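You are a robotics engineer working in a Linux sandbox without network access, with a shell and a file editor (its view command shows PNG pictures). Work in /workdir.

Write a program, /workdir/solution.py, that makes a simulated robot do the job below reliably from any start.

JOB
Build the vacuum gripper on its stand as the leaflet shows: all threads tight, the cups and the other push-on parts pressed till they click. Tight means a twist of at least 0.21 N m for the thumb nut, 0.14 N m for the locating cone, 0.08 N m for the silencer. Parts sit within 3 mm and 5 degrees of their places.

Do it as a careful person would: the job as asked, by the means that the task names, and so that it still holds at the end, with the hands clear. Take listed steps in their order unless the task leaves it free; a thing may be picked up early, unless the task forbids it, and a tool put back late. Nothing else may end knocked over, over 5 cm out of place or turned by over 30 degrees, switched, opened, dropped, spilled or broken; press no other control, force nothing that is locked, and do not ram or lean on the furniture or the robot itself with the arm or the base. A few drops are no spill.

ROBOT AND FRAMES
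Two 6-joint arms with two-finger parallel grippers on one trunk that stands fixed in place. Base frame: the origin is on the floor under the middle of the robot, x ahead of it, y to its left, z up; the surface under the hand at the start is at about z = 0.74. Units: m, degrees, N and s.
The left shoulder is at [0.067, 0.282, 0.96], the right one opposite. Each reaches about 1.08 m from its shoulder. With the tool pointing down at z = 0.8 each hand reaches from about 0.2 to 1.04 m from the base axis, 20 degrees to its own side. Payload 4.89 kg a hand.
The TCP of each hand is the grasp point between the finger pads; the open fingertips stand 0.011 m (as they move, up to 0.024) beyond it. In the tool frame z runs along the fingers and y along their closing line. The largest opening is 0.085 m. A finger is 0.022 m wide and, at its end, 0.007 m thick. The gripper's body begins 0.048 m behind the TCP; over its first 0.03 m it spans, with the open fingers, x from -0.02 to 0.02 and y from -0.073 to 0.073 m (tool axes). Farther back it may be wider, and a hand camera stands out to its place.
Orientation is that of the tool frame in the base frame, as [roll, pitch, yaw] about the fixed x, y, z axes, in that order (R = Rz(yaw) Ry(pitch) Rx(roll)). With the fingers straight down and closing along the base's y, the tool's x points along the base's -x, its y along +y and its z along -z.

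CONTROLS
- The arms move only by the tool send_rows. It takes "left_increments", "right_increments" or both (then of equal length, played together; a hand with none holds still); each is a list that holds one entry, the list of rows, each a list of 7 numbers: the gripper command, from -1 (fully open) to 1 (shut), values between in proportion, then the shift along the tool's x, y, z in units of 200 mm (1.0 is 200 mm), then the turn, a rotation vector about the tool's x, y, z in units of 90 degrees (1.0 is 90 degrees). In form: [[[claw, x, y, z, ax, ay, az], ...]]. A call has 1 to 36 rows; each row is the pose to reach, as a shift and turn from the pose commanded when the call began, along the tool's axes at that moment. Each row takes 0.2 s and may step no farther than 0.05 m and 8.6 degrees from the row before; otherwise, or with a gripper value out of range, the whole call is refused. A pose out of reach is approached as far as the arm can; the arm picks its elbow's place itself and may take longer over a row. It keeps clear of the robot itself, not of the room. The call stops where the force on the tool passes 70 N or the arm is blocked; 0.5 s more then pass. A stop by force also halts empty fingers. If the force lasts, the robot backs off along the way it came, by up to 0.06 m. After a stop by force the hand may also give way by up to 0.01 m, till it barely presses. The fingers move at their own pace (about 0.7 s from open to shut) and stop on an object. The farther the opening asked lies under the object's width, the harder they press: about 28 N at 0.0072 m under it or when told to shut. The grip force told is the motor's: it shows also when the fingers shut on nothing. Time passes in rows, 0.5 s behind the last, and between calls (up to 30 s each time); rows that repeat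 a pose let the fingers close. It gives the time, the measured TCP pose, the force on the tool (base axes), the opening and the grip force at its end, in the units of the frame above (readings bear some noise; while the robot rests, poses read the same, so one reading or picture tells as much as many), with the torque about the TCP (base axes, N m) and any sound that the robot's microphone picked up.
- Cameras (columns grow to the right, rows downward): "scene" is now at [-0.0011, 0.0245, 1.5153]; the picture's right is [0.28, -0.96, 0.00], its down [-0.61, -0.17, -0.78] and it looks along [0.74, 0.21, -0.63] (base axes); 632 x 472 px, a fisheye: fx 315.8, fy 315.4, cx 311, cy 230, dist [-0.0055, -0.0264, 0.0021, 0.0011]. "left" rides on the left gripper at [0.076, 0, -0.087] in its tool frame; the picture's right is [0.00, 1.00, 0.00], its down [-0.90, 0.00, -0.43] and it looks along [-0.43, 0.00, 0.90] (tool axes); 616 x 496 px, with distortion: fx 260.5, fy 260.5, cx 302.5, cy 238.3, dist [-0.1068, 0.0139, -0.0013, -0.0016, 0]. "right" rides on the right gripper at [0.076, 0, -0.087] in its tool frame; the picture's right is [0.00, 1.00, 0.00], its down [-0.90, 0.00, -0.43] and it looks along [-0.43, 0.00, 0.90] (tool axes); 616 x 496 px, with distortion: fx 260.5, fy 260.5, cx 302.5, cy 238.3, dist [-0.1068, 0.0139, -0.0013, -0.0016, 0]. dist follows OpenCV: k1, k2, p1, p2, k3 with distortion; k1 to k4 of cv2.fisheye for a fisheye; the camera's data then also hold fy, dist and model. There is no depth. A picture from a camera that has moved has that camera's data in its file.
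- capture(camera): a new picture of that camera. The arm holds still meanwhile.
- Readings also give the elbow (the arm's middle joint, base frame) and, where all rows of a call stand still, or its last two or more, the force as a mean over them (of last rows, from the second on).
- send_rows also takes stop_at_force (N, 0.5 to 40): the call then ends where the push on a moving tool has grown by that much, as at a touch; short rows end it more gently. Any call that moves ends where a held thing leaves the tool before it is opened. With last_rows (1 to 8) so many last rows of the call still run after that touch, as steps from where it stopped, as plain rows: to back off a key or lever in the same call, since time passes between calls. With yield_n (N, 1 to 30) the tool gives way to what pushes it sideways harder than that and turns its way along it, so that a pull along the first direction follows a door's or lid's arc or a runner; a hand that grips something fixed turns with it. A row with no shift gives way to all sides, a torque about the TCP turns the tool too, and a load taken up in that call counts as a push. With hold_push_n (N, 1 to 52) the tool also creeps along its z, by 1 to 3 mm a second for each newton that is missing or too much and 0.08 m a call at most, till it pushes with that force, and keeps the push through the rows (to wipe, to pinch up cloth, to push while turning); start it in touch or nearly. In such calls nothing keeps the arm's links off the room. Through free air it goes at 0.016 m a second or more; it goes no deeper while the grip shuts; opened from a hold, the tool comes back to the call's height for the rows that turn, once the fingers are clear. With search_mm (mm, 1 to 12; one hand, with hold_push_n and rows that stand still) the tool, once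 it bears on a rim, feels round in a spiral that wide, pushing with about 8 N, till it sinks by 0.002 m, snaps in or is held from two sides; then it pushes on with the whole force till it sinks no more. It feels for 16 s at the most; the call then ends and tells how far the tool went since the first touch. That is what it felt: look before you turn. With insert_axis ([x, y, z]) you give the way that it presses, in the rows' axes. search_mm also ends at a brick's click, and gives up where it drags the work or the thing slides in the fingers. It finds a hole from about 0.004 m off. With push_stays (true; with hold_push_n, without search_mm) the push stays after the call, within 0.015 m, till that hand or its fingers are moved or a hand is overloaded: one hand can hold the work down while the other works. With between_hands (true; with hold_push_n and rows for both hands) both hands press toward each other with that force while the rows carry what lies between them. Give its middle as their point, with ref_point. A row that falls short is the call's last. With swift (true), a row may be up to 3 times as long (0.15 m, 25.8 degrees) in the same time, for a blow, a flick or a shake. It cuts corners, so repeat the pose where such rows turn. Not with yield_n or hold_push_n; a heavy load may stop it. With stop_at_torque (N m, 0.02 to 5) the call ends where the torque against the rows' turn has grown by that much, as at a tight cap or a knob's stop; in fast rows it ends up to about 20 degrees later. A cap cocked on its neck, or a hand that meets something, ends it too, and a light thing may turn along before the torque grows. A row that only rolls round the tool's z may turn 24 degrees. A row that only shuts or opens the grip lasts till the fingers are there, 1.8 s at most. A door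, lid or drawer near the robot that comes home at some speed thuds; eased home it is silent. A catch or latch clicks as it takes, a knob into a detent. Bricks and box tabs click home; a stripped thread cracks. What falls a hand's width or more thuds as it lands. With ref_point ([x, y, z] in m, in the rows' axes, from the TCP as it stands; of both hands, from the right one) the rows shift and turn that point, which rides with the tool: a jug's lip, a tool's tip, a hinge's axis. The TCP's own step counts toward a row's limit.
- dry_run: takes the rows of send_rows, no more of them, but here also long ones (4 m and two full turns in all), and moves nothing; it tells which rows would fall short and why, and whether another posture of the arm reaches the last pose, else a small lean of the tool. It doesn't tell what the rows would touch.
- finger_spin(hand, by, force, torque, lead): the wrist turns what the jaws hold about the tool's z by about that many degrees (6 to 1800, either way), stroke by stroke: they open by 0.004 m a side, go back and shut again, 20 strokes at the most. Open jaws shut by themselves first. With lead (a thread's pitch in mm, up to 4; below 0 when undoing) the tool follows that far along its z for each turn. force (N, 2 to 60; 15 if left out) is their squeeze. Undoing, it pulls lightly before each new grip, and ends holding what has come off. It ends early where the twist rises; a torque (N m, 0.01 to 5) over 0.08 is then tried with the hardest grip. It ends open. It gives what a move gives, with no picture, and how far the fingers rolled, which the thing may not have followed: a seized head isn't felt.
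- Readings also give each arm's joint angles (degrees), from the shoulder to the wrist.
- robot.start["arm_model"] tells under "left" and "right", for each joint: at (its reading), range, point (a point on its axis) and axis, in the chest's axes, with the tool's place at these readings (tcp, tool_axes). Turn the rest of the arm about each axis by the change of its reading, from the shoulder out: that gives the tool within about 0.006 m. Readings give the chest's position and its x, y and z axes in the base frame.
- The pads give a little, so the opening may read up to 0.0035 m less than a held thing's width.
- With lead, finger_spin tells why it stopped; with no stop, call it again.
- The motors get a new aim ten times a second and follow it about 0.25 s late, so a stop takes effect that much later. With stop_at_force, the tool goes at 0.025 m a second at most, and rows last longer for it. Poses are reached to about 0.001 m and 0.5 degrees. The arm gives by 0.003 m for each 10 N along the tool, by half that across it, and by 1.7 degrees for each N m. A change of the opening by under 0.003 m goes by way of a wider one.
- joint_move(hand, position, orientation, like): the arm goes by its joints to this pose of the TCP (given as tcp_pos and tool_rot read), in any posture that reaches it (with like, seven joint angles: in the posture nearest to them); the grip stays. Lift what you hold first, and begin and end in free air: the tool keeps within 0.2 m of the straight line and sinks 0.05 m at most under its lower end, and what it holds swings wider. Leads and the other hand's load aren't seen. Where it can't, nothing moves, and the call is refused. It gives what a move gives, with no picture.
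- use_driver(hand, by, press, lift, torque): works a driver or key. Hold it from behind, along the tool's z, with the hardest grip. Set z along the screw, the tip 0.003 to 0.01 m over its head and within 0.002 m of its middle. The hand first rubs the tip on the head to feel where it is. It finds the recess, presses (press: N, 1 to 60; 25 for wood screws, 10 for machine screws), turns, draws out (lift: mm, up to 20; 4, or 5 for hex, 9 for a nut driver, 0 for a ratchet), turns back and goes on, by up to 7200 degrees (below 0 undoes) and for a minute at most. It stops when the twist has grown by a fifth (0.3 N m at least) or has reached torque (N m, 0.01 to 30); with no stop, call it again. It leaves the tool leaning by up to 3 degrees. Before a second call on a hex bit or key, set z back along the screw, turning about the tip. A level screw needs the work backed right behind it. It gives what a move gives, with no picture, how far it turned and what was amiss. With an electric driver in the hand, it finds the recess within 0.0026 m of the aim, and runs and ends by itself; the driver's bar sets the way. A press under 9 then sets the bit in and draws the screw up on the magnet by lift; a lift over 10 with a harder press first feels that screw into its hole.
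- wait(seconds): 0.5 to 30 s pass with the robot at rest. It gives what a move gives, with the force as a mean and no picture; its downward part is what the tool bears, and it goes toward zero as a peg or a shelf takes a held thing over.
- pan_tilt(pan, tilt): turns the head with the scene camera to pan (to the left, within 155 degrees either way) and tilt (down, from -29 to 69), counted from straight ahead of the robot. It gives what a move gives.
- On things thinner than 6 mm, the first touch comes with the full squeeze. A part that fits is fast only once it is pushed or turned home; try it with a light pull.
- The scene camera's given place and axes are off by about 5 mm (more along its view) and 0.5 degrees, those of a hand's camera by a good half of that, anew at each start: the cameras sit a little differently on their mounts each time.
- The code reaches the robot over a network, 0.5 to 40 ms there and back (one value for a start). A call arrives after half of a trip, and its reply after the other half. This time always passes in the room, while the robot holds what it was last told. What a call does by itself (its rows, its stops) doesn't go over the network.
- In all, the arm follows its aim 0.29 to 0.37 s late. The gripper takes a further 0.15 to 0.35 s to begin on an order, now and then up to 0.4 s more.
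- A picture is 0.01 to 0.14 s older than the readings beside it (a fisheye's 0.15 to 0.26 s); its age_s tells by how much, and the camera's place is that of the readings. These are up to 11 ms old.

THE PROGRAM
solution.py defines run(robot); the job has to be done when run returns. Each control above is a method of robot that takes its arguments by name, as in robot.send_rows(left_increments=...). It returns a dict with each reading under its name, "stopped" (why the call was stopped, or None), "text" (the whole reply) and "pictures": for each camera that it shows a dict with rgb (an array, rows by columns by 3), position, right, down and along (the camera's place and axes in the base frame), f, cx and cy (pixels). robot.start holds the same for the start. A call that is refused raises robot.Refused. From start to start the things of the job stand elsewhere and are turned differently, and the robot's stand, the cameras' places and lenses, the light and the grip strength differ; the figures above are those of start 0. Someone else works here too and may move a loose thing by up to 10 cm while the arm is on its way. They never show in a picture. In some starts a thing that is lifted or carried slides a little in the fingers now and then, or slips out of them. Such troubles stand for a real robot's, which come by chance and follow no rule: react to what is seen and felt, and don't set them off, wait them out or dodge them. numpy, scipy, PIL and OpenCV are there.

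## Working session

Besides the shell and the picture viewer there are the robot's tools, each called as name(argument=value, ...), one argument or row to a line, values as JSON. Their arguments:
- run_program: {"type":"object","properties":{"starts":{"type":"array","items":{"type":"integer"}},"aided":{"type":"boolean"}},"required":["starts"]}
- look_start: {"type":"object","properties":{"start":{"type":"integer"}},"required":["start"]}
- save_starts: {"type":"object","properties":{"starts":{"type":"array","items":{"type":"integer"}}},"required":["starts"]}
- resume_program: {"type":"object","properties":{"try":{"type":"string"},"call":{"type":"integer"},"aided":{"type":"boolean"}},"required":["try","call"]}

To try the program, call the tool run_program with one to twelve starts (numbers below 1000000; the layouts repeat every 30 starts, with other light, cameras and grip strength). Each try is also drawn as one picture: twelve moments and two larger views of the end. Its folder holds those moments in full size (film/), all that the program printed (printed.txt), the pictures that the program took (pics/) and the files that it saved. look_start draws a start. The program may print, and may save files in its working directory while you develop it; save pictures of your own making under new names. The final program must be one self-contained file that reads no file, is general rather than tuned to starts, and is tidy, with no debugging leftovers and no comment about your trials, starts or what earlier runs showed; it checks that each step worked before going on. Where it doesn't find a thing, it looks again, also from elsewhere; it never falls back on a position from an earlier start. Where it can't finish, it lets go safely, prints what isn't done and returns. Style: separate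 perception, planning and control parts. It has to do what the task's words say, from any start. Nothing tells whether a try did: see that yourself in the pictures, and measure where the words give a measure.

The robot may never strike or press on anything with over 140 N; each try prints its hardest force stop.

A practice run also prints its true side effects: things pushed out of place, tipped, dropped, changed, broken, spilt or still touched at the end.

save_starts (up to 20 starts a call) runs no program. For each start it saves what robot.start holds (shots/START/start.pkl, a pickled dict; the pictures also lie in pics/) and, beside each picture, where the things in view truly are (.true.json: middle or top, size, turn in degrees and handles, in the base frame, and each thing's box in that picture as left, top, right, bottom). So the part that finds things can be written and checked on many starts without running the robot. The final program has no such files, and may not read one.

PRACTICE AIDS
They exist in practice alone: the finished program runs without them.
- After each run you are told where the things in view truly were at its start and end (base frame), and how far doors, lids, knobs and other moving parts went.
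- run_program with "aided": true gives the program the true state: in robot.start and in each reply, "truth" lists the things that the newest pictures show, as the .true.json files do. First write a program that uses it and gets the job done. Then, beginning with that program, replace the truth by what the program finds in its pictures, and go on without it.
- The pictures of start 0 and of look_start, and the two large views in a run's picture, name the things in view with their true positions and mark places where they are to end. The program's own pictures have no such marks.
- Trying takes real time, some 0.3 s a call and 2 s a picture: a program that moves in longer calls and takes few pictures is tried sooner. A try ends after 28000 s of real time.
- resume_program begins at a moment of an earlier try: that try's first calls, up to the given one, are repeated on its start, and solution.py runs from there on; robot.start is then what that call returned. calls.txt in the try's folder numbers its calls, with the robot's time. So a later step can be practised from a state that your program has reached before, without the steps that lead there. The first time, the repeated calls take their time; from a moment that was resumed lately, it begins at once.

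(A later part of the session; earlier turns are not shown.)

```bash
cd /workdir && cat p/a_geometry.py p/b_kit.py
```

```text
"""Builds the vacuum gripper on its stand, step by step as the leaflet shows.

Parts of this file: geometry, the kit, perception, planning, control, the job.
Lengths are in metres (the kit's drawings in millimetres), angles in degrees.
"""
import functools
import itertools
import math
import re
from dataclasses import dataclass, field

import cv2
import numpy as np
from scipy import ndimage
from scipy.spatial.transform import Rotation

# ======================================================================================
# Geometry
# ======================================================================================

MM = 0.001
TABLE = 0.74
UP = np.array([0.0, 0.0, 1.0])


def frame(place=(0, 0, 0), turn=(0, 0, 0)):
    """A 4 x 4 pose from a place and a rotation vector."""
    pose = np.eye(4)
    pose[:3, :3] = cv2.Rodrigues(np.radians(np.array(turn, float)))[0]
    pose[:3, 3] = place
    return pose


def inverse(pose):
    return np.linalg.inv(pose)


def apply(pose, points):
    return np.asarray(points) @ pose[:3, :3].T + pose[:3, 3]


def apply_each(poses, points):
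    return points @ poses[:, :3, :3].transpose(0, 2, 1) + poses[:, None, :3, 3]


def shifted(pose, by):
    return frame(by) @ pose


def raised(pose, by):
    return shifted(pose, by * UP)


def turn_of(pose):
    """The rotation vector of a pose."""
    return Rotation.from_matrix(pose[:3, :3]).as_rotvec(degrees=True)


def wrap(angle):
    return (angle + 180) % 360 - 180


def heading(vector):
    return math.degrees(math.atan2(vector[1], vector[0]))


def distance(a, b):
    """Level distance between two poses."""
    return math.hypot(a[0, 3] - b[0, 3], a[1, 3] - b[1, 3])


def tool_poses(coordinates):
    """Tool poses from rows of x, y, z, yaw, lean and pitch. At yaw 0 the camera is on the robot's side;
    the lean tips the closing line, and a positive pitch points the fingers away from the camera's side."""
    rows = np.reshape(coordinates, (-1, 6))
    poses = np.tile(np.eye(4), (len(rows), 1, 1))
    poses[:, :3, :3] = Rotation.from_euler("ZXY", rows[:, 3:] * (1, 1, -1) + (0, 0, 180), degrees=True).as_matrix()
    poses[:, :3, 3] = rows[:, :3]
    return poses.reshape(*np.shape(coordinates)[:-1], 4, 4)


def tool_pose(place, yaw, pitch=0.0):
    return tool_poses([*place, yaw, 0, pitch])


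def line(start, goal, step, turn=8.0):
    """Poses from start to goal, no farther apart than the step and the turn."""
    change = inverse(start) @ goal
    shift, rotation = change[:3, 3], turn_of(change)
    count = max(1, math.ceil(np.linalg.norm(shift) / step), math.ceil(np.linalg.norm(rotation) / turn))
    return [start @ frame(shift * share, rotation * share) for share in np.arange(1, count + 1) / count]


def fingertip(gap):
    """How far the fingertips stand beyond the TCP at this opening."""
    return math.sqrt(0.0571 ** 2 - (gap / 2 - 0.0054) ** 2) - 0.0324


class Arm:
    """Closed-form reach of one arm, from the model that the robot gives. It takes one pose or a stack of them."""

    ROLL_LIMIT = 171

    def __init__(self, start, side):
        model = start["arm_model"][side]
        points = np.array(model["point"]) + start["chest position"]
        across, along = np.array(model["axis"][1]), np.array(model["axis"][6])
        tcp = np.array(model["tcp"]) + start["chest position"]
        self.base = points[0]
        self.outward = np.sign(self.base[1])
        self.offset = float((points[6] - points[0]) @ across)
        self.upper = float(np.linalg.norm(np.cross(points[3] - points[1], across)))
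        self.fore = float(np.linalg.norm(np.cross(points[4] - points[3], across)))
        self.wrist = float(np.linalg.norm(np.cross(points[6] - points[5], along)))
        self.hand = abs(float((tcp - points[5]) @ along))

    def _wrist(self, tool):
        """The normal of the arm's plane, the wrist's centre, and the way of the link that leads to it."""
        centre = tool[..., :3, 3] - self.hand * tool[..., :3, 2]
        x, y = centre[..., 0] - self.base[0], centre[..., 1] - self.base[1]
        azimuth = np.arctan2(y, x) - np.arcsin(np.clip(self.offset / np.hypot(x, y), -1, 1))
        normal = np.stack([-np.sin(azimuth), np.cos(azimuth), 0 * azimuth], axis=-1)
        link = np.cross(tool[..., :3, 2], normal)
        return normal, centre, link / np.linalg.norm(link, axis=-1, keepdims=True)

    def azimuth(self, tool):
        return heading(self._wrist(tool)[0]) - 90

    def slack(self, tool):
        """By how much the arm could stretch farther."""
        normal, centre, link = self._wrist(tool)
        return self.upper + self.fore - np.linalg.norm(centre - self.wrist * link - self.offset * normal - self.base, axis=-1)

    def roll(self, tool):
        """The last joint's angle, counted like a yaw."""
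        link = self._wrist(tool)[2]
        return np.degrees(np.arctan2(-(link * tool[..., :3, 1]).sum(-1), -(link * tool[..., :3, 0]).sum(-1)))

    def coordinates(self, tool):
        """The row for tool_poses, with the yaw counted the way that the last joint allows."""
        yaw, lean, turn = Rotation.from_matrix(tool[:3, :3]).as_euler("ZXY", degrees=True)
        near = self.azimuth(tool) + self.roll(tool)
        return np.array([*tool[:3, 3], near + wrap(yaw - near), lean, wrap(180 - turn)])

    def drawn_in(self, tool, slack=0.003):
        """The pose, moved toward the arm's base as far as needed to reach it."""
        tool = np.array(tool)
        for _ in range(6):
            inward = (self.base - tool[..., :3, 3]) * (1, 1, 0)
            tool[..., :3, 3] += inward * (np.maximum(slack - self.slack(tool), 0) / np.linalg.norm(inward, axis=-1))[..., None]
        return tool

    def underside(self, tool):
        """Points under the wrist's three housings and the end of the forearm."""
        normal, centre, link = self._wrist(tool)
        bend = centre - self.wrist * link
        corners = [bend - (self.offset + 0.02) * normal, bend, bend - 0.02 * link, centre, centre + 0.07 * tool[..., :3, 2]]
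        spine = np.concatenate([np.linspace(a, b, 4, axis=-2) for a, b in zip(corners, corners[1:])], axis=-2)
        rim = [(0.048 * math.cos(angle), 0.048 * math.sin(angle), -0.04) for angle in np.radians(range(0, 360, 45))]
        return np.concatenate([spine + offset for offset in [(0, 0, -0.058), *rim]], axis=-2)


# ======================================================================================
# The kit: what the things look like, and where the leaflet puts them
# ======================================================================================

class Box:
    """A block with its edges along the axes of its thing."""

    def __init__(self, paint, xs, ys, zs):
        self.paint = paint
        self.low, self.high = np.sort([xs, ys, zs]).T * MM
        self.faces = np.prod(self.high - self.low) / (self.high - self.low)
        self.area = 2 * self.faces.sum()

    def skin(self, count, chance):
        """Random points on the surface, with their normals."""
        points = chance.uniform(self.low, self.high, (count, 3))
        normals = np.eye(3)[chance.choice(3, count, p=self.faces / self.faces.sum())] * chance.choice([-1, 1], (count, 1))
        return np.where(normals > 0, self.high, np.where(normals < 0, self.low, points)), normals

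    def depth(self, eye, rays, grow=0.0):
        """After how many lengths of each ray it enters the solid; infinite for a miss."""
        enter, leave = 0.0, np.inf
        for axis in range(3):
            along = np.where(rays[..., axis] == 0, 1e-9, rays[..., axis])
            a, b = (self.low[axis] - grow - eye[..., axis]) / along, (self.high[axis] + grow - eye[..., axis]) / along
            enter, leave = np.maximum(enter, np.minimum(a, b)), np.minimum(leave, np.maximum(a, b))
        return np.where(enter < leave, enter, np.inf)

    def edges(self, eye):
        """Rows of point, tangent and weight along the edges that face the eye."""
        rows = [np.zeros((0, 7))]
        for axis, first, second in itertools.product(range(3), (0, 1), (0, 1)):
            sides = ((axis + 1) % 3, first), ((axis + 2) % 3, second)
            facing = sum(eye[k] > self.high[k] if upper else eye[k] < self.low[k] for k, upper in sides)
            if facing:
                count = max(1, int((self.high - self.low)[axis] / 0.003))
                share = np.zeros((count, 3))
                share[:, axis] = (np.arange(count) + 0.5) / count
                for k, upper in sides:
                    share[:, k] = upper
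                rows.append(np.c_[self.low + share * (self.high - self.low), np.tile(np.eye(3)[axis], (count, 1)),
                                  np.full(count, 1.0 if facing == 1 else 0.3)])
        return np.vstack(rows)


class Turned:
    """A solid of revolution about an upright axis, from its radii at rising heights."""

    def __init__(self, paint, profile, x=0.0, y=0.0):
        self.paint = paint
        self.axis = np.array([x, y, 0.0]) * MM
        self.profile = np.array([(0, profile[0][1]), *profile, (0, profile[-1][1])], float) * MM
        radius = self.profile[:, 0].max()
        self.low = self.axis + (-radius, -radius, self.profile[0, 1])
        self.high = self.axis + (radius, radius, self.profile[-1, 1])
        self.steps = np.diff(self.profile, axis=0)
        self.area = np.pi * (self.profile[1:, 0] + self.profile[:-1, 0]) @ np.hypot(*self.steps.T)

    def _points(self, radius, height, angle):
        return self.axis + np.c_[radius * np.cos(angle), radius * np.sin(angle), height + 0 * angle]

    def skin(self, count, chance):
        share = np.linspace(0, 1, 40, endpoint=False)[:, None, None]
        line = (self.profile[:-1] + share * self.steps).transpose(1, 0, 2).reshape(-1, 2)
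        swept = np.cumsum(line[:, 0] * np.repeat(np.hypot(*self.steps.T), 40))
        picks = np.searchsorted(swept, (np.arange(count) + chance.random()) / max(count, 1) * swept[-1])
        (radius, height), band = line[picks].T, picks // 40
        angle = 2.39996 * np.arange(count)
        outward, rise = (self.steps[band] / np.hypot(*self.steps[band].T)[:, None]).T
        return self._points(radius, height, angle), np.c_[rise * np.cos(angle), rise * np.sin(angle), -outward]

    def depth(self, eye, rays, grow=0.0):
        x, y, z = np.moveaxis(eye - self.axis, -1, 0)
        dx, dy, dz = np.moveaxis(rays, -1, 0)
        dz = np.where(dz == 0, 1e-9, dz)
        nearest = np.inf
        for (radius, foot), (outward, rise) in zip(self.profile, self.steps):
            if rise > 0:
                a, b = (foot - grow - z) / dz, (foot + rise + grow - z) / dz
                enter, leave = np.maximum(np.minimum(a, b), 0), np.maximum(a, b)
                slope = outward / (rise + 2 * max(grow, 0))
                wide, widening = radius + grow + slope * (z - foot + max(grow, 0)), slope * dz
                square, linear = dx * dx + dy * dy - widening ** 2, x * dx + y * dy - wide * widening
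                constant = x * x + y * y - wide ** 2
                with np.errstate(all="ignore"):
                    side = constant / (np.sqrt(linear ** 2 - square * constant) - linear)
                hit = np.where((square * enter + 2 * linear) * enter + constant < 0, enter, side)
                nearest = np.minimum(nearest, np.where((hit >= enter) & (hit < leave), hit, np.inf))
        return nearest

    def edges(self, eye):
        x, y, z = eye - self.axis
        away, toward = math.hypot(x, y) + 1e-9, math.atan2(y, x)
        rows = [np.zeros((0, 7))]
        for index, (radius, height) in enumerate(self.profile[1:-1], 1):
            angle = np.linspace(0, 2 * np.pi, max(12, int(radius * 4000)), endpoint=False)
            below, above = (rise * (away * np.cos(angle - toward) - radius) > outward * (z - height)
                            for outward, rise in self.steps[index - 1:index + 1])
            angle = angle[below != above]
            rows.append(np.c_[self._points(radius, height, angle), -np.sin(angle), np.cos(angle), 0 * angle, 1 + 0 * angle])
            outward, rise = self.steps[index]
            cosine = (radius + outward * (z - height) / rise) / away if rise > 0 else 1
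            share = np.arange(0.0007, rise, 0.0015) / max(rise, 1e-9)
            for side in (-1, 1) if abs(cosine) < 1 else ():
                angle = toward + side * math.acos(cosine) + 0 * share
                rows.append(np.c_[self._points(radius + share * outward, height + share * rise, angle),
                                  outward * np.cos(angle), outward * np.sin(angle), rise + 0 * angle, 1 + 0 * angle])
        return np.vstack(rows)


def stud(paint, x, y, radius, foot, top):
    return Turned(paint, [(radius, foot), (radius, top - 0.7), (radius - 0.7, top)], x, y)


def hole(x, y, radius, level):
    return Turned("dark", [(radius, level), (radius, level + 0.05)], x, y)


def bore(radius):
    """The mouth of the hole in a part's foot."""
    return hole(0, 0, radius, -0.05)


class Kind:
    """A shape that stands on z = 0. The pads take it across its y, `width` apart, with the fingertips
    `grip` over its foot. `keys` are the solids that tell its two ends apart; `tilts` are those at which it can rest."""

    def __init__(self, name, solids, keys=(), width=0.0, grip=0.0, tilts=(0, 90, 180)):
        self.name, self.solids, self.keys = name, [*solids, *keys], list(keys)
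        self.width, self.grip, self.tilts = width * MM, grip * MM, tilts
        self.round = isinstance(solids[0], Turned)
        self.low = np.min([solid.low for solid in self.solids], axis=0)
        self.high = np.max([solid.high for solid in self.solids], axis=0)
        self.middle = (self.low + self.high) / 2
        self.radius = float(np.linalg.norm(self.high - self.middle))
        self.hull = self.skin(600)[0]
        self.samples = self.skin(round(50 + 1800 * self.radius))

    def skin(self, count):
        """Points on the outside, their normals and their paints."""
        chance, area = np.random.default_rng(0), sum(solid.area for solid in self.solids)
        pieces = []
        for solid in self.solids:
            points, normals = solid.skin(round(count * solid.area / area), chance)
            free = self.depth(points + 0.00002 * normals, normals) > 0
            pieces.append((points[free], normals[free], np.full(free.sum(), list(PAINTS).index(solid.paint))))
        return [np.concatenate(column) for column in zip(*pieces)]

    def depth(self, eye, rays, grow=0.0):
        return functools.reduce(np.minimum, (solid.depth(eye, rays, grow) for solid in self.solids))

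    def resting(self, tilt=0.0):
        """Its pose when it is tilted about its x and lies on z = 0."""
        pose = frame(turn=(tilt, 0, 0)) @ frame(-self.middle * (1, 1, tilt != 0))
        return raised(pose, -apply(pose, self.hull)[:, 2].min())


@dataclass(eq=False)
class Thing:
    kind: Kind
    pose: np.ndarray

    @property
    def middle(self):
        return apply(self.pose, self.kind.middle)

    @property
    def tilt(self):
        return math.degrees(math.acos(np.clip(self.pose[2, 2], -1, 1)))

    @property
    def hull(self):
        return apply(self.pose, self.kind.hull)

    @property
    def footprint(self):
        """Its shadow, just above the bench."""
        return self.hull * (1, 1, 0) + (TABLE + 0.002) * UP

    @property
    def standing(self):
        return self.tilt < 3 and self.pose[2, 3] < TABLE + 0.002

    def depth(self, eye, rays, grow=0.0):
        return self.kind.depth(apply(inverse(self.pose), eye), rays @ self.pose[:3, :3], grow)


#PAINTS#

STAND = Kind("stand", [
    Box("dark", (-60, 60), (-66, 66), (32.5, 43.5)), Box("teal", (-68.8, 68.8), (-66.7, 66.7), (0, 4.6)),
    Turned("dark", [(35, 4.6), (35, 32.5)]), Turned("steel", [(5, 43.5), (5, 57)], -30, -35), Turned("steel", [(3.5, 43.5), (3.5, 57)], 30, 35),
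], keys=[Turned("steel", [(3.6, 57), (3.6, 59.3)], -30, -35), Turned("steel", [(2.1, 57), (2.1, 59.3)], 30, 35)])
LEAFLET = Kind("leaflet", [Box("paper", (-216, 216), (0, 2), (0, 303))], tilts=(-28,))
PROP = Kind("leaflet's prop", [Box("paper", (-216, 216), (2, 170), (0, 200))])
BEAM = Kind("beam", [
    Box("orange", (-45, 45), (-65, 65), (0, 5.6)), Box("bar", (-160.4, 160.4), (-17.5, 17.5), (5.6, 25.3)),
    *[stud("steel", 88 * side, 0, 3.9, 25.3, 51.1) for side in (-1, 1)],
    *[stud("steel", 144 * side, 0, 3.7, 25.3, 34.9) for side in (-1, 1)],
    *[Box("dark", (x + 14 * side, x + 18.9 * side), (-17.5, 17.5), (25.3, 33.6)) for x in (-88, 88) for side in (-1, 1)],
], keys=[
    hole(-30, -35, 5.5, 5.6), hole(30, 35, 4, 5.6), stud("brass", -18, 50, 4.9, 5.6, 16.6), stud("steel", 18, -50, 3.9, 5.6, 16.6),
    stud("steel", -25, 0, 2.9, 25.3, 35.3), stud("steel", 25, 0, 4.8, 25.3, 35.3),
], width=36, grip=10, tilts=(0,))
CROSS_ARM = Kind("cross arm", [
    Box("blue", (-107.8, 107.8), (-12.9, 12.9), (0, 13.3)), hole(0, 0, 4.7, 13.3),
    *[Turned("steel", [(5.4, 18), (5.4, 42.7)], 92 * side) for side in (-1, 1)],
    *[stud("brass", 92 * side, 0, 3.1, 42.7, 51.6) for side in (-1, 1)],
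    *[Turned("brass", [(9, 13.3), (9, 18)], 92 * side) for side in (-1, 1)],
], width=26, grip=4, tilts=(0, 90, 180))
EJECTOR = Kind("ejector", [Box("red", (-39.6, 39.6), (-14.6, 14.6), (0, 26.7))],
               keys=[stud("brass", -25, 0, 2.9, 26.7, 36.7), stud("steel", 25, 0, 4.7, 26.7, 36.7)], width=30, grip=7, tilts=(0, 90, -90, 180))
NUT = Kind("thumb nut", [Turned("brass", [(9.1, 0), (9.1, 6), (13.4, 6), (13.4, 19)]), hole(0, 0, 4.2, 19), bore(4.2)], width=27.5, grip=4)
SILENCER = Kind("silencer", [Turned("grey", [(10.3, 0), (10.3, 30.7), (8, 39.3)]), bore(3.6)], width=20.7, grip=10)
FILTER = Kind("filter", [Turned("green", [(12.8, 0), (12.8, 28.7), (9, 33)]), bore(5.5)], width=26, grip=7)
PLUG = Kind("plug", [Turned("brass", [(10.2, 0), (10.2, 29.2), (6.5, 32.2), (6.5, 36.9), (7.6, 38.9), (7.6, 41.9), (5.6, 44.9)]), bore(5.5)],
            width=20.7, grip=12)
SENSOR = Kind("sensor", [Turned("yellow", [(8.9, 0), (8.9, 53), (6.9, 55)]), hole(0, 0, 6, 55), bore(4.5)], width=17.7, grip=20)
CONE = Kind("cone", [Turned("white", [(11.9, 0), (11.9, 49.7), (3.9, 69.6)]), bore(4.5)], width=24, grip=24, tilts=(0, 90))
SPRING = Kind("spring", [Turned("coil", [(8, 0), (8, 23)])], width=17.2, grip=5, tilts=(0, 90))
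CUP = Kind("cup", [Turned("dark", [(11.1, 0), (11.1, 5.6), (17.3, 15.2), (10.8, 24.6), (19.5, 28.5), (19.5, 29.5)])],
           width=35.5, grip=7, tilts=(0, 80, 180))


def gripper(gap):
    """The hand's outline at this opening, in the tool's frame: the fingers first."""
    half, tip = gap / MM / 2, fingertip(gap) / MM
    pieces = [((-11, 11), (half, half + 7), (tip - 38, tip)), ((-11, 11), (half, half + 13), (tip - 38, tip - 6)),
              ((-14, 14), (half, half + 32), (tip - 52, tip - 38)), ((-20, 20), (min(half, 30), 75), (-95, tip - 50))]
    fingers = [Box("dark", xs, np.multiply(ys, side), zs) for xs, ys, zs in pieces for side in (-1, 1)]
    return fingers + [Box("dark", (-20, 20), (-38, 38), (-97, -48)), Box("dark", (-38, 38), (-38, 38), (-160, -97)),
                      Box("dark", (-56, -30), (-17, 17), (-122, -82))]


CAMERA_HOUSING = [Box("dark", (62, 92), (-25, 25), (-110, -82)), Box("dark", (38, 62), (-20, 20), (-112, -90))]


@dataclass(eq=False)
class Step:
    """One part of the leaflet: it goes to `seat` on the part of the step `host`, over a pin that rises
    `entry` above the seat. The joint is "rest", "loose", "click" or "thread"."""
    name: str
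    kind: Kind
    host: "Step"
    seat: np.ndarray
    joint: str
    entry: float
    torque: float = 0.0
    lead: float = 0.0


def leaflet_steps():
    def step(name, kind, host, place, joint, entry, turn=0, **thread):
        steps.append(Step(name, kind, host, frame(np.array(place) * MM, (0, 0, turn)), joint, entry * MM, **thread))
        return steps[-1]

    steps, ends = [], {"right": 1, "left": -1}
    beam = step("beam", BEAM, None, (0, 0, 45), "rest", 15)
    arms = {end: step(f"{end} cross arm", CROSS_ARM, beam, (88 * sign, 0, 26), "loose", 26, 90) for end, sign in ends.items()}
    for end, sign in ends.items():
        step(f"{end} thumb nut", NUT, beam, (88 * sign, 0, 40), "thread", 12, torque=0.21, lead=1.25)
    ejector = step("ejector", EJECTOR, beam, (0, 0, 26), "click", 10)
    step("silencer", SILENCER, ejector, (-25, 0, 27.5), "thread", 10, torque=0.08, lead=1.0)
    step("filter", FILTER, ejector, (25, 0, 27.5), "click", 10)
    step("plug", PLUG, beam, (-18, 50, 6), "click", 11)
    step("sensor", SENSOR, beam, (18, -50, 6), "click", 10)
    for end, sign in ends.items():
        step(f"{end} cone", CONE, beam, (144 * sign, 0, 26), "thread", 10, torque=0.14, lead=1.25)
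    for kind, height, joint, entry in ((SPRING, 20, "loose", 32), (CUP, 44, "click", 8.5)):
        for (end, arm), number in itertools.product(arms.items(), (1, 2)):
            step(f"{kind.name} {number} on the {end} cross arm", kind, arm, (92 * (-1) ** number, 0, height), joint, entry)
    return steps


STEPS = leaflet_steps()


class Scene:
    """What is known to be where."""

    def __init__(self):
        self.bench = self.stand = None
        self.fixtures, self.loose, self.built = [], [], {}

    @property
    def things(self):
        return [*self.fixtures, *([self.stand] if self.stand else []), *self.built.values(), *self.loose]

    def without(self, *things):
        return [thing for thing in self.things if thing not in things]

    def host(self, step):
        return self.built[step.host] if step.host else self.stand

    def seat(self, step):
        """Where a step's part belongs, also while its host is not yet in place."""
        if step.host and step.host not in self.built:
            return self.seat(step.host) @ step.seat
        return self.host(step).pose @ step.seat

    def carried_by(self, step):
        """A step's part and all that is built on it."""
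        return [self.built[step], *(thing for other in self.built if other.host is step for thing in self.carried_by(other))]

    def to_come(self, before=None):
        """The parts that are still to be built, up to the last of a kind, at their seats."""
        last = max(index for index, step in enumerate(STEPS) if before in (None, step.kind))
        return [Thing(step.kind, self.seat(step)) for step in STEPS[:last + (before is None)] if step not in self.built]

    def lacking(self):
        """The kinds of the parts whose whereabouts are not known."""
        kinds = [step.kind for step in STEPS if step not in self.built]
        for part in self.loose:
            kinds.remove(part.kind)
        return kinds

    def forget(self, thing):
        self.loose = [part for part in self.loose if part is not thing]
        self.built = {step: part for step, part in self.built.items() if part is not thing}

    def inland(self, points):
        """How far points lie inside the bench's edge."""
        return (self.bench.kind.high - abs(apply(inverse(self.bench.pose), points)))[..., :2].min(-1)
```

```bash
cd /workdir && cat p/c_perception.py
```

```text
# ======================================================================================
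# Perception
# ======================================================================================

SHADE_AXES = np.arange(-1.8, 2.6, 0.05), np.arange(-2.6, 2.0, 0.05), np.arange(-2.8, 1.6, 0.15)


def shades(image):
    """Each pixel's redness, blueness and lightness, as logarithms and counted from the bench's."""
    red, green, blue = cv2.split(cv2.log(image.astype(np.float32) + 8))
    layers = red - green, blue - green, (red + green + blue) / 3
    bench = (abs(layers[0] + layers[1] + 0.34) < 0.18) & (layers[2] > 3.9)
    return [layer - (np.median(layer[bench][::7]) if bench.any() else 0) for layer in layers]


@functools.cache
def likelihoods():
    """For each paint and shade, how much less likely that paint is than the likeliest, as a logarithm."""
    tables = []
    for mixture in PAINTS.values():
        density = 0.0
        for weight, *shape in mixture:
            bells = [np.exp(-0.5 * ((axis - mean) / spread) ** 2) / spread for axis, mean, spread in zip(SHADE_AXES, shape[:3], shape[3:])]
            density = density + weight * np.einsum("i,j,k->ijk", *bells)
        tables.append(np.log(density + 0.5).ravel().astype(np.float32))
    return np.maximum(tables - np.max(tables, axis=0), -6).astype(np.float16)


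def in_sight(middles, radius):
    """Whether balls, given in a camera's frame, may show in its picture and are near enough to tell much."""
    return (np.linalg.norm(middles, axis=-1) < 0.45 + radius) & (abs(middles[..., :2]).max(-1) < 1.4 * middles[..., 2] + 2 * radius)


class Camera:
    """A hand's camera: its lens, and how it sits on the tool."""

    def __init__(self, picture, tool):
        self.shape = picture["rgb"].shape[:2]
        self.focal, self.centre = np.array([picture["f"], picture["fy"]]), np.array([picture["cx"], picture["cy"]]) - 0.5
        self.bend = np.array(picture["dist"], float)
        pose = frame(picture["position"])
        pose[:3, :3] = Rotation.from_matrix(np.array([picture["right"], picture["down"], picture["along"]]).T).as_matrix()
        self.mount = inverse(tool) @ pose
        matrix = np.array([[self.focal[0], 0, self.centre[0]], [0, self.focal[1], self.centre[1]], [0, 0, 1]])
        pixels = np.indices(self.shape, np.float32)[::-1].reshape(2, -1).T.reshape(-1, 1, 2).copy()
        flat = cv2.undistortPointsIter(pixels, matrix, self.bend, None, None, (cv2.TERM_CRITERIA_COUNT, 12, 0))
        self.rays = np.dstack([flat.reshape(*self.shape, 2), np.ones(self.shape, np.float32)])

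    def project(self, points):
        """The pixels of points in the camera's frame."""
        k1, k2, p1, p2, k3 = map(float, self.bend)
        ahead = np.maximum(points[..., 2], 0.002)
        x, y = points[..., 0] / ahead, points[..., 1] / ahead
        square = x * x + y * y
        scale = 1 + square * (k1 + square * (k2 + square * k3)) + 2 * p1 * y + 2 * p2 * x
        return np.stack([(x * scale + p2 * square) * float(self.focal[0]) + float(self.centre[0]),
                         (y * scale + p1 * square) * float(self.focal[1]) + float(self.centre[1])], axis=-1)


class View:
    """One picture from a hand, and how much of it the known things explain."""

    def __init__(self, camera, rgb, tool, gap):
        self.camera, self.tool = camera, tool
        self.image = cv2.GaussianBlur(rgb, (0, 0), 0.6)
        self.hand = Thing(Kind("hand", gripper(gap)), tool)
        self.shades = np.zeros(camera.shape, np.int32)
        for layer, axis in zip(shades(self.image), SHADE_AXES):
            self.shades = self.shades * len(axis) + np.clip(np.rint((layer - axis[0]) / (axis[1] - axis[0])), 0, len(axis) - 1).astype(np.int32)
        self.free = self.known = None

    @property
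    def pose(self):
        return self.tool @ self.camera.mount

    def project(self, points):
        return self.camera.project(apply(inverse(self.pose), points))

    def cell(self, pixels, border=0):
        """Array indices of pixels, and which of them lie in the picture."""
        rows, columns = self.camera.shape
        u, v = pixels[..., 0], pixels[..., 1]
        inside = (u >= border) & (u <= columns - 1 - border) & (v >= border) & (v <= rows - 1 - border)
        return ((np.clip(v, 0, rows - 1) + 0.5).astype(np.int32), (np.clip(u, 0, columns - 1) + 0.5).astype(np.int32)), inside

    def may_show(self, thing):
        return in_sight(apply(inverse(self.pose), thing.middle), thing.kind.radius)

    def likelihood(self, paint, where=slice(None)):
        return likelihoods()[list(PAINTS).index(paint)][self.shades[where]]

    def trace(self, thing, solid, grow):
        """The window of the picture in which a solid may show, and its depth there."""
        local = inverse(thing.pose) @ self.pose
        lattice = np.array(list(itertools.product(*np.linspace(solid.low - grow, solid.high + grow, 3).T)))
        pixels = self.camera.project(apply(inverse(local), lattice))
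        first, last = (np.clip(corner, 0, self.camera.shape[::-1]).astype(int) for corner in (pixels.min(0) - 4, pixels.max(0) + 5))
        window = slice(first[1], last[1]), slice(first[0], last[0])
        return window, solid.depth(local[:3, 3].astype(np.float32), self.camera.rays[window] @ local[:3, :3].T.astype(np.float32), grow)

    def explain(self, bench, things):
        """Starts afresh: `free` is how far each ray over the bench runs unhindered, `known` how well its pixel is explained."""
        self.free, self.known = np.zeros(self.camera.shape, np.float16), np.maximum(self.likelihood("bench"), -4)
        window, depth = self.trace(bench, bench.kind.solids[0], 0)
        self.free[window] = np.where(np.isfinite(depth), np.inf, 0)
        for thing in [self.hand, *things]:
            self.add(thing)

    def add(self, thing):
        for solid in thing.kind.solids:
            window, depth = self.trace(thing, solid, 0.012 if solid.paint == "paper" else 0.003)
            self.free[window] = np.minimum(self.free[window], depth * (1e-3 if solid.paint == "paper" else 1))
            self.known[window] = np.where(np.isfinite(depth), np.maximum(self.known[window], self.likelihood(solid.paint, window)), self.known[window])

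    def shows_bench_for(self, thing):
        """Whether the bare bench shows where the thing should be."""
        points, _, paints = thing.kind.samples
        where, inside = self.cell(self.project(apply(thing.pose, points)))
        bare = self.likelihood("bench", where) > likelihoods()[paints, self.shades[where]] + 3
        return self.may_show(thing) and (inside & bare).mean() > 0.6


def find_bench(views):
    """The bench's top: the largest patch of its colour in the plane of the table."""
    cell, corner = 0.006, np.array([0.3, -1.1])
    grid = np.dstack([*(np.indices((230, 370)) * cell + corner[:, None, None]), np.full((230, 370), TABLE)])
    green = np.zeros(grid.shape[:2], np.uint8)
    for view in views:
        where, inside = view.cell(view.project(grid))
        green += inside & (np.linalg.norm(grid - view.pose[:3, 3], axis=2) < 0.6) & (view.likelihood("bench", where) > view.likelihood("grey", where) + 4)
    labels, _ = ndimage.label(ndimage.binary_opening(green > 0, iterations=3))
    patch = np.argwhere(labels == np.bincount(labels.ravel())[1:].argmax() + 1)
    middle, sides, turn = cv2.minAreaRect((patch * cell + corner).astype(np.float32))
    xs, ys = (np.array([-1, 1]) * (side / 2 - 0.018) / MM for side in sides)
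    return Thing(Kind("bench", [Box("bench", xs, ys, (-1, 0))]), frame((*middle, TABLE), (0, 0, turn)))


def evidence(views, kind, poses):
    """For each pose: how much better the pictures are explained with such a thing, from 1 (wholly) down."""
    points, normals, paints = kind.samples
    total, seen = np.zeros((2, len(poses)))
    for view in views:
        local = (inverse(view.pose) @ poses).astype(np.float32)
        near = in_sight(local[:, :3, :3] @ kind.middle + local[:, :3, 3], kind.radius)
        local = local[near]
        turned = local[:, :3, :3].transpose(0, 2, 1)
        places = (points + MM * normals).astype(np.float32) @ turned + local[:, None, :3, 3]
        where, inside = view.cell(view.camera.project(places))
        facing = np.maximum(-np.einsum("hnk,hnk->hn", normals.astype(np.float32) @ turned, places), 0)
        facing *= (inside & (places[..., 2] < view.free[where])) / np.sqrt(np.einsum("hnk,hnk->hn", places, places))
        gain = likelihoods()[paints, view.shades[where]].astype(np.float32) - view.known[where]
        total[near] += (facing * gain).sum(1)
        seen[near] += facing.sum(1)
    return total / (seen + (3 if kind is LEAFLET else 0.1) * len(points)) / 4


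def turned_about(poses, pivot, turns):
    """Poses, each turned about a point of its own by a rotation vector in the base's axes."""
    rotations = Rotation.from_rotvec(turns, degrees=True).as_matrix()
    result = poses.copy()
    result[:, :3, :3] = rotations @ poses[:, :3, :3]
    result[:, :3, 3] += (poses[:, :3, :3] - result[:, :3, :3]) @ pivot
    return result


def guesses(views, kind, tilts, aloft, chance):
    """Poses that put a point of the thing on a pixel of its colour that nothing explains yet."""
    points, _, paints = kind.samples
    paint = kind.solids[0].paint
    points = points[paints == list(PAINTS).index(paint)]
    eyes, rays = [], []
    for view in views:
        open_to_view = view.free > 0 if aloft else np.isinf(view.free)
        found = view.camera.rays[::2, ::2][(open_to_view & (view.likelihood(paint) - view.known > 2))[::2, ::2]]
        rays.append(found @ view.pose[:3, :3].T)
        eyes.append(np.tile(view.pose[:3, 3], (len(found), 1)))
    eyes, rays = np.vstack(eyes), np.vstack(rays)
    count = (4000 if aloft else 1200) if len(rays) else 0
    picks = chance.integers(max(len(rays), 1), size=count)
    poses = np.array([kind.resting(tilt) for tilt in tilts])[chance.integers(len(tilts), size=count)]
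    poses = turned_about(poses, kind.middle, chance.uniform(-1, 1, (count, 1)) * (30 if kind is LEAFLET else 180) * UP)
    poses[:, 2, 3] += TABLE + (chance.uniform(0, 0.1, count) if aloft else 0)
    marks = np.einsum("hij,hj->hi", poses[:, :3, :3], points[chance.integers(len(points), size=count)]) + poses[:, :3, 3]
    poses[:, :3, 3] += eyes[picks] + rays[picks] * (marks[:, 2:] - eyes[picks, 2:]) / rays[picks, 2:] - marks
    return poses


def find(views, kind, tilts=(0,), aloft=False):
    """The pose that the pictures speak for most, and how clearly. With `aloft` it need not lie on the bench."""
    chance = np.random.default_rng(1)
    poses = guesses(views, kind, tilts, aloft, chance)
    if not len(poses):
        return None, 0.0
    merits = np.concatenate([evidence(views, kind, poses[first:first + 500]) for first in range(0, len(poses), 500)])
    return climb(views, kind, poses[np.argsort(-merits)[:10]], aloft)


def climb(views, kind, best, aloft=False):
    """Improves the poses by ever smaller random steps, and gives the best with its evidence."""
    chance = np.random.default_rng(2)
    for spread in (0.3, 0.2, 0.15, 0.1, 0.06, 0.04, 0.02, 0.01):
        shifts, turns = chance.normal(size=(2, len(best) * 40, 3)) * spread * chance.random((2, len(best) * 40, 1))
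        shifts[::40] = turns[::40] = 0
        poses = turned_about(np.repeat(best, 40, axis=0), kind.middle, np.degrees(turns) * (aloft, aloft, 1))
        poses[:, :3, 3] += shifts * kind.radius * (1, 1, aloft)
        merits = evidence(views, kind, poses)
        winners = merits.reshape(-1, 40).argmax(1) + 40 * np.arange(len(best))
        winners = winners[np.argsort(-merits[winners])][:max(2, len(best) - 3)]
        best = poses[winners]
    return best[0], float(merits[winners[0]])


def edge_offsets(image, pixels, normals, span):
    """How far along its normal the likeliest edge lies from each pixel, and how strong it is."""
    offsets = np.arange(-span - 1, span + 1.01, 0.5)
    lines = pixels[:, None] + offsets[:, None] * normals[:, None]
    profile = sum(cv2.remap(image, (lines + aside * normals[:, None, ::-1] * (1, -1)).astype(np.float32), None, cv2.INTER_CUBIC)
                  .astype(np.float32) for aside in (-0.8, 0, 0.8)) / 3
    slope = np.linalg.norm(profile[:, 2:] - profile[:, :-2], axis=2)
    before, here, after, offsets = slope[:, :-2], slope[:, 1:-1], slope[:, 2:], offsets[2:-2]
    merit = np.where((here >= before) & (here > after), here, 0) * np.exp(-0.5 * (offsets / (0.6 * span)) ** 2)
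    peak = np.arange(len(pixels)), merit.argmax(1)
    between = 0.25 * (before - after)[peak] / np.minimum((before - 2 * here + after)[peak], -1e-6)
    return offsets[peak[1]] + between, here[peak] * (merit[peak] > 0)


def sightings(view, thing, scene, span, solids=None, focus=None):
    """The thing's visible edge points, their normals in the picture, the offsets of the edges found, and weights."""
    eye = view.pose[:3, 3]
    rows = np.vstack([solid.edges(apply(inverse(thing.pose), eye)) for solid in solids or thing.kind.solids])
    points = apply(thing.pose, rows[:, :3])
    keep = view.cell(view.project(points), span + 3)[1] & (np.linalg.norm(points - eye, axis=1) < 0.4)
    if focus is not None:
        keep &= np.linalg.norm(points - focus, axis=1) < 0.09
    rows, points = rows[keep], points[keep]
    rays, keep = points - eye, np.ones(len(points), bool)
    squared = np.einsum("nk,nk->n", rays, rays)
    for other in [view.hand, *scene]:
        toward = other.middle - eye
        near = np.linalg.norm(np.clip(rays @ toward / squared, 0, 1)[:, None] * rays - toward, axis=1) < other.kind.radius + 0.002
        if near.any():
            keep[near] &= other.depth(eye, rays[near], 0.001 if other is view.hand else -0.0003) > 1
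    rows, points = rows[keep], points[keep]
    if not len(points):
        return points, np.zeros((0, 2)), np.zeros(0), np.zeros(0)
    pixels, tangents = view.project(points), rows[:, 3:6] @ thing.pose[:3, :3].T
    normals = (view.project(points + 1e-4 * tangents / np.linalg.norm(tangents, axis=1)[:, None]) - pixels)[:, ::-1] * (1, -1)
    normals /= np.linalg.norm(normals, axis=1)[:, None] + 1e-12
    offsets, strength = edge_offsets(view.image, pixels, normals, span)
    return points, normals, offsets, rows[:, 6] * np.minimum(strength / 25, 1) * (strength > 6)


@dataclass
class Body:
    """Things that move as one. `slack` is how far (mm) and by how many degrees it may be off,
    along and about the axes of `pivot`."""
    things: list
    slack: tuple
    pivot: np.ndarray = None
    focus: np.ndarray = None
    moved: np.ndarray = field(default_factory=lambda: np.zeros(6))
    support: float = 0.0


def refine(views, bodies, scene, spans=(6, 3, 2), cameras=()):
    """Moves the bodies, and tunes the given cameras, till the outlines lie on the pictures' edges."""
    camera_slack = (3, 3, 3, 0.5, 0.5, 0.5)
    slack = np.concatenate([*(body.slack for body in bodies), *(camera_slack for _ in cameras)]) + 1e-4
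    moved = np.zeros(len(slack))
    for span in spans:
        blocks, pivots = [], [frame(body.things[0].middle) if body.pivot is None else body.pivot for body in bodies]
        for (index, body), view in itertools.product(enumerate(bodies), views):
            for thing in filter(view.may_show, body.things):
                points, normals, offsets, weights = sightings(view, thing, scene, span, focus=body.focus)
                if len(points) < 4:
                    continue
                pixels = view.project(points)
                per_mm = np.stack([((view.project(points + 0.1 * MM * axis) - pixels) * normals).sum(1) * 10 for axis in np.eye(3)], 1)
                columns, slopes = list(range(6 * index, 6 * index + 6)), [twist_slopes(points, per_mm, pivots[index])]
                if view.camera in cameras:
                    first = 6 * (len(bodies) + cameras.index(view.camera))
                    columns += range(first, first + 6)
                    slopes.append(-twist_slopes(points, per_mm, view.pose))
                blocks.append((index, np.array(columns), np.hstack(slopes), offsets, weights))
        step, fitting = np.zeros(len(slack)), np.zeros((len(bodies), 2))
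        for tolerance in (span, span / 2, span / 3, span / 4, span / 4, span / 4):
            matrix, vector, fitting = np.diag(slack ** -2.0), -moved / slack ** 2, 0 * fitting
            for index, columns, slopes, offsets, weights in blocks:
                misses = offsets - slopes @ step[columns]
                weighted = slopes.T * weights / (1 + (misses / tolerance) ** 2) ** 1.5
                matrix[np.ix_(columns, columns)] += weighted @ slopes
                vector[columns] += weighted @ offsets
                fitting[index] += ((weights > 0) & (abs(misses) < 1)).sum(), len(weights)
            step = np.linalg.solve(matrix, vector)
        moved += step
        for index, (body, pivot) in enumerate(zip(bodies, pivots)):
            twist = step[6 * index:6 * index + 6]
            motion = pivot @ frame(twist[:3] * MM, twist[3:]) @ inverse(pivot)
            body.moved, body.support = moved[6 * index:6 * index + 6], fitting[index, 0] / (fitting[index, 1] + 10)
            for thing in body.things:
                thing.pose = motion @ thing.pose
        for camera, change in zip(cameras, step[6 * len(bodies):].reshape(-1, 6)):
            camera.mount = camera.mount @ frame(change[:3] * MM, change[3:])


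def twist_slopes(points, per_mm, pivot):
    """Pixels per mm and per degree of a motion along and about the pivot's axes."""
    levers = np.cross((points - pivot[:3, 3]) / MM, per_mm) * math.radians(1)
    return np.hstack([per_mm @ pivot[:3, :3], levers @ pivot[:3, :3]])


def match(views, thing, scene, solids=None):
    """How well a thing's outline, or that of some of its solids, lies on the pictures' edges."""
    fitting = count = 0
    for view in filter(lambda view: view.may_show(thing), views):
        _, _, offsets, weights = sightings(view, thing, scene, 3, solids)
        fitting, count = fitting + (weights * np.exp(-(offsets / 0.8) ** 2)).sum(), count + len(weights)
    return fitting / (count + 10)


def explain(views, scene, things):
    for view in views:
        view.explain(scene.bench, things)


def settle_ends(views, thing, scene):
    """Turns a thing end for end if its pins, studs and holes match better so."""
    other = Thing(thing.kind, thing.pose @ frame(turn=(0, 0, 180)))
    thing.pose = max(thing, other, key=lambda one: match(views, one, [one, *scene.without(thing)], thing.kind.keys)).pose


def find_fixtures(views, scene):
    """Finds the bench, the leaflet and the stand; tells whether all are there."""
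    scene.bench = find_bench(views)
    explain(views, scene, [])
    pose, clearness = find(views, LEAFLET)
    if clearness < 0.05:
        return False
    leaflet = Thing(LEAFLET, pose)
    refine(views, [Body([leaflet], (30, 30, 0, 0, 0, 5))], [leaflet], (16, 10, 6, 3))
    scene.fixtures = [leaflet, Thing(PROP, frame(leaflet.pose[:3, 3], (0, 0, heading(leaflet.pose[:, 1]) - 90)))]
    explain(views, scene, scene.fixtures)
    pose, clearness = find(views, STAND)
    scene.stand = Thing(STAND, pose) if clearness > 0.25 else None
    return scene.stand is not None


def orient_stand(views, scene):
    """The stand is nearly square: tries its four turns, with a leaning to the one that the leaflet draws."""
    stands = [Thing(STAND, scene.stand.pose @ frame(turn=(0, 0, turn))) for turn in range(0, 360, 90)]
    for stand in stands:
        refine(views, [Body([stand], (5, 5, 0, 0, 0, 3))], [stand, *scene.without(scene.stand)], (6, 4, 3))
    scene.stand = max(stands, key=lambda stand: match(views, stand, [stand], STAND.keys) - 0.03 * stand.pose[1, 0])


def track_assembly(views, scene, step=None):
    """Follows the beam, which has play on its pins, and then the part that carries a step's seat."""
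    if STEPS[0] in scene.built:
        refine(views, [Body(scene.carried_by(STEPS[0]), (0.7, 0.7, 0, 0, 0, 1), scene.seat(STEPS[0]))], scene.things, (8, 5, 3))
    if step and step.host:
        slack = (0.4, 0.4, 0, 0, 0, 1.5 if step.host.kind is CROSS_ARM else 0.3)
        body = Body(scene.carried_by(step.host), slack, scene.seat(step.host), scene.seat(step)[:3, 3])
        refine(views, [body], scene.things, (6 if step.host.kind is CROSS_ARM else 3, 3, 2))


def track_loose(views, scene, part):
    """Finds a part exactly, near where it was; tells whether it is there."""
    explain(views, scene, scene.without(part))
    pose, clearness = climb(views, part.kind, part.pose[None])
    if clearness < 0.25:
        return False
    if part.kind is SPRING or distance(pose, part.pose) > 0.002 + 0.03 * part.kind.radius:
        part.pose = pose
    refine(views, [Body([part], (1.5, 1.5, 0, 0, 0, 2))], scene.things, (3, 2) if part.kind is SPRING else (5, 3, 2))
    return True


def track_height(views, scene, part, shifts, slack, pivot=None):
    """Finds a part that may be higher or lower than believed, by one of the shifts."""
    rest, tries = scene.without(part), [Thing(part.kind, raised(part.pose, shift)) for shift in shifts]
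    merits = [match(views, thing, [thing, *rest]) - 0.7 * abs(shift) for thing, shift in zip(tries, shifts)]
    part.pose = tries[np.argmax(merits)].pose
    refine(views, [Body([part], slack, pivot)], [part, *rest], (3, 2))
    return max(merits)


def take_stock(views, scene, cameras=()):
    """Checks the parts that are known and looks for all others. Gives the kinds of those that are still missing."""
    track_assembly(views, scene)
    explain(views, scene, [*scene.fixtures, scene.stand])

    def accept(thing, present):
        for view in views if present else ():
            view.add(thing)
        return present

    for step in [step for step in STEPS if step in scene.built]:
        part = scene.built[step]
        if not accept(part, step.host in (None, *scene.built) and evidence(views, part.kind, part.pose[None])[0] > -0.1):
            del scene.built[step]
    scene.loose = [part for part in scene.loose if accept(part, evidence(views, part.kind, part.pose[None])[0] > 0.35)]
    for kinds in ((BEAM, CROSS_ARM, EJECTOR), (CONE, SENSOR, FILTER, PLUG, NUT, CUP, SILENCER, SPRING)):
        for kind in [kind for kind in kinds for _ in range(scene.lacking().count(kind))]:
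            pose, clearness = find(views, kind)
            if clearness > 0.4 and scene.inland(pose[:3, 3]) > -0.01:
                scene.loose.append(Thing(kind, pose))
                accept(scene.loose[-1], True)
        large = [scene.stand, *(part for part in scene.loose if not part.kind.round)]
        if BEAM in kinds:
            refine(views, [Body([thing], (5, 5, 0, 0, 0, 3)) for thing in large], scene.things, (10, 7, 4, 3), cameras)
            explain(views, scene, scene.things)
    refine(views, [Body([thing], (1, 1, 0, 0, 0, 1)) for thing in [scene.stand, *scene.loose]], scene.things, (4, 3, 2), cameras)
    for part in scene.loose:
        if part.kind.keys:
            settle_ends(views, part, scene)
    return scene.lacking()
```

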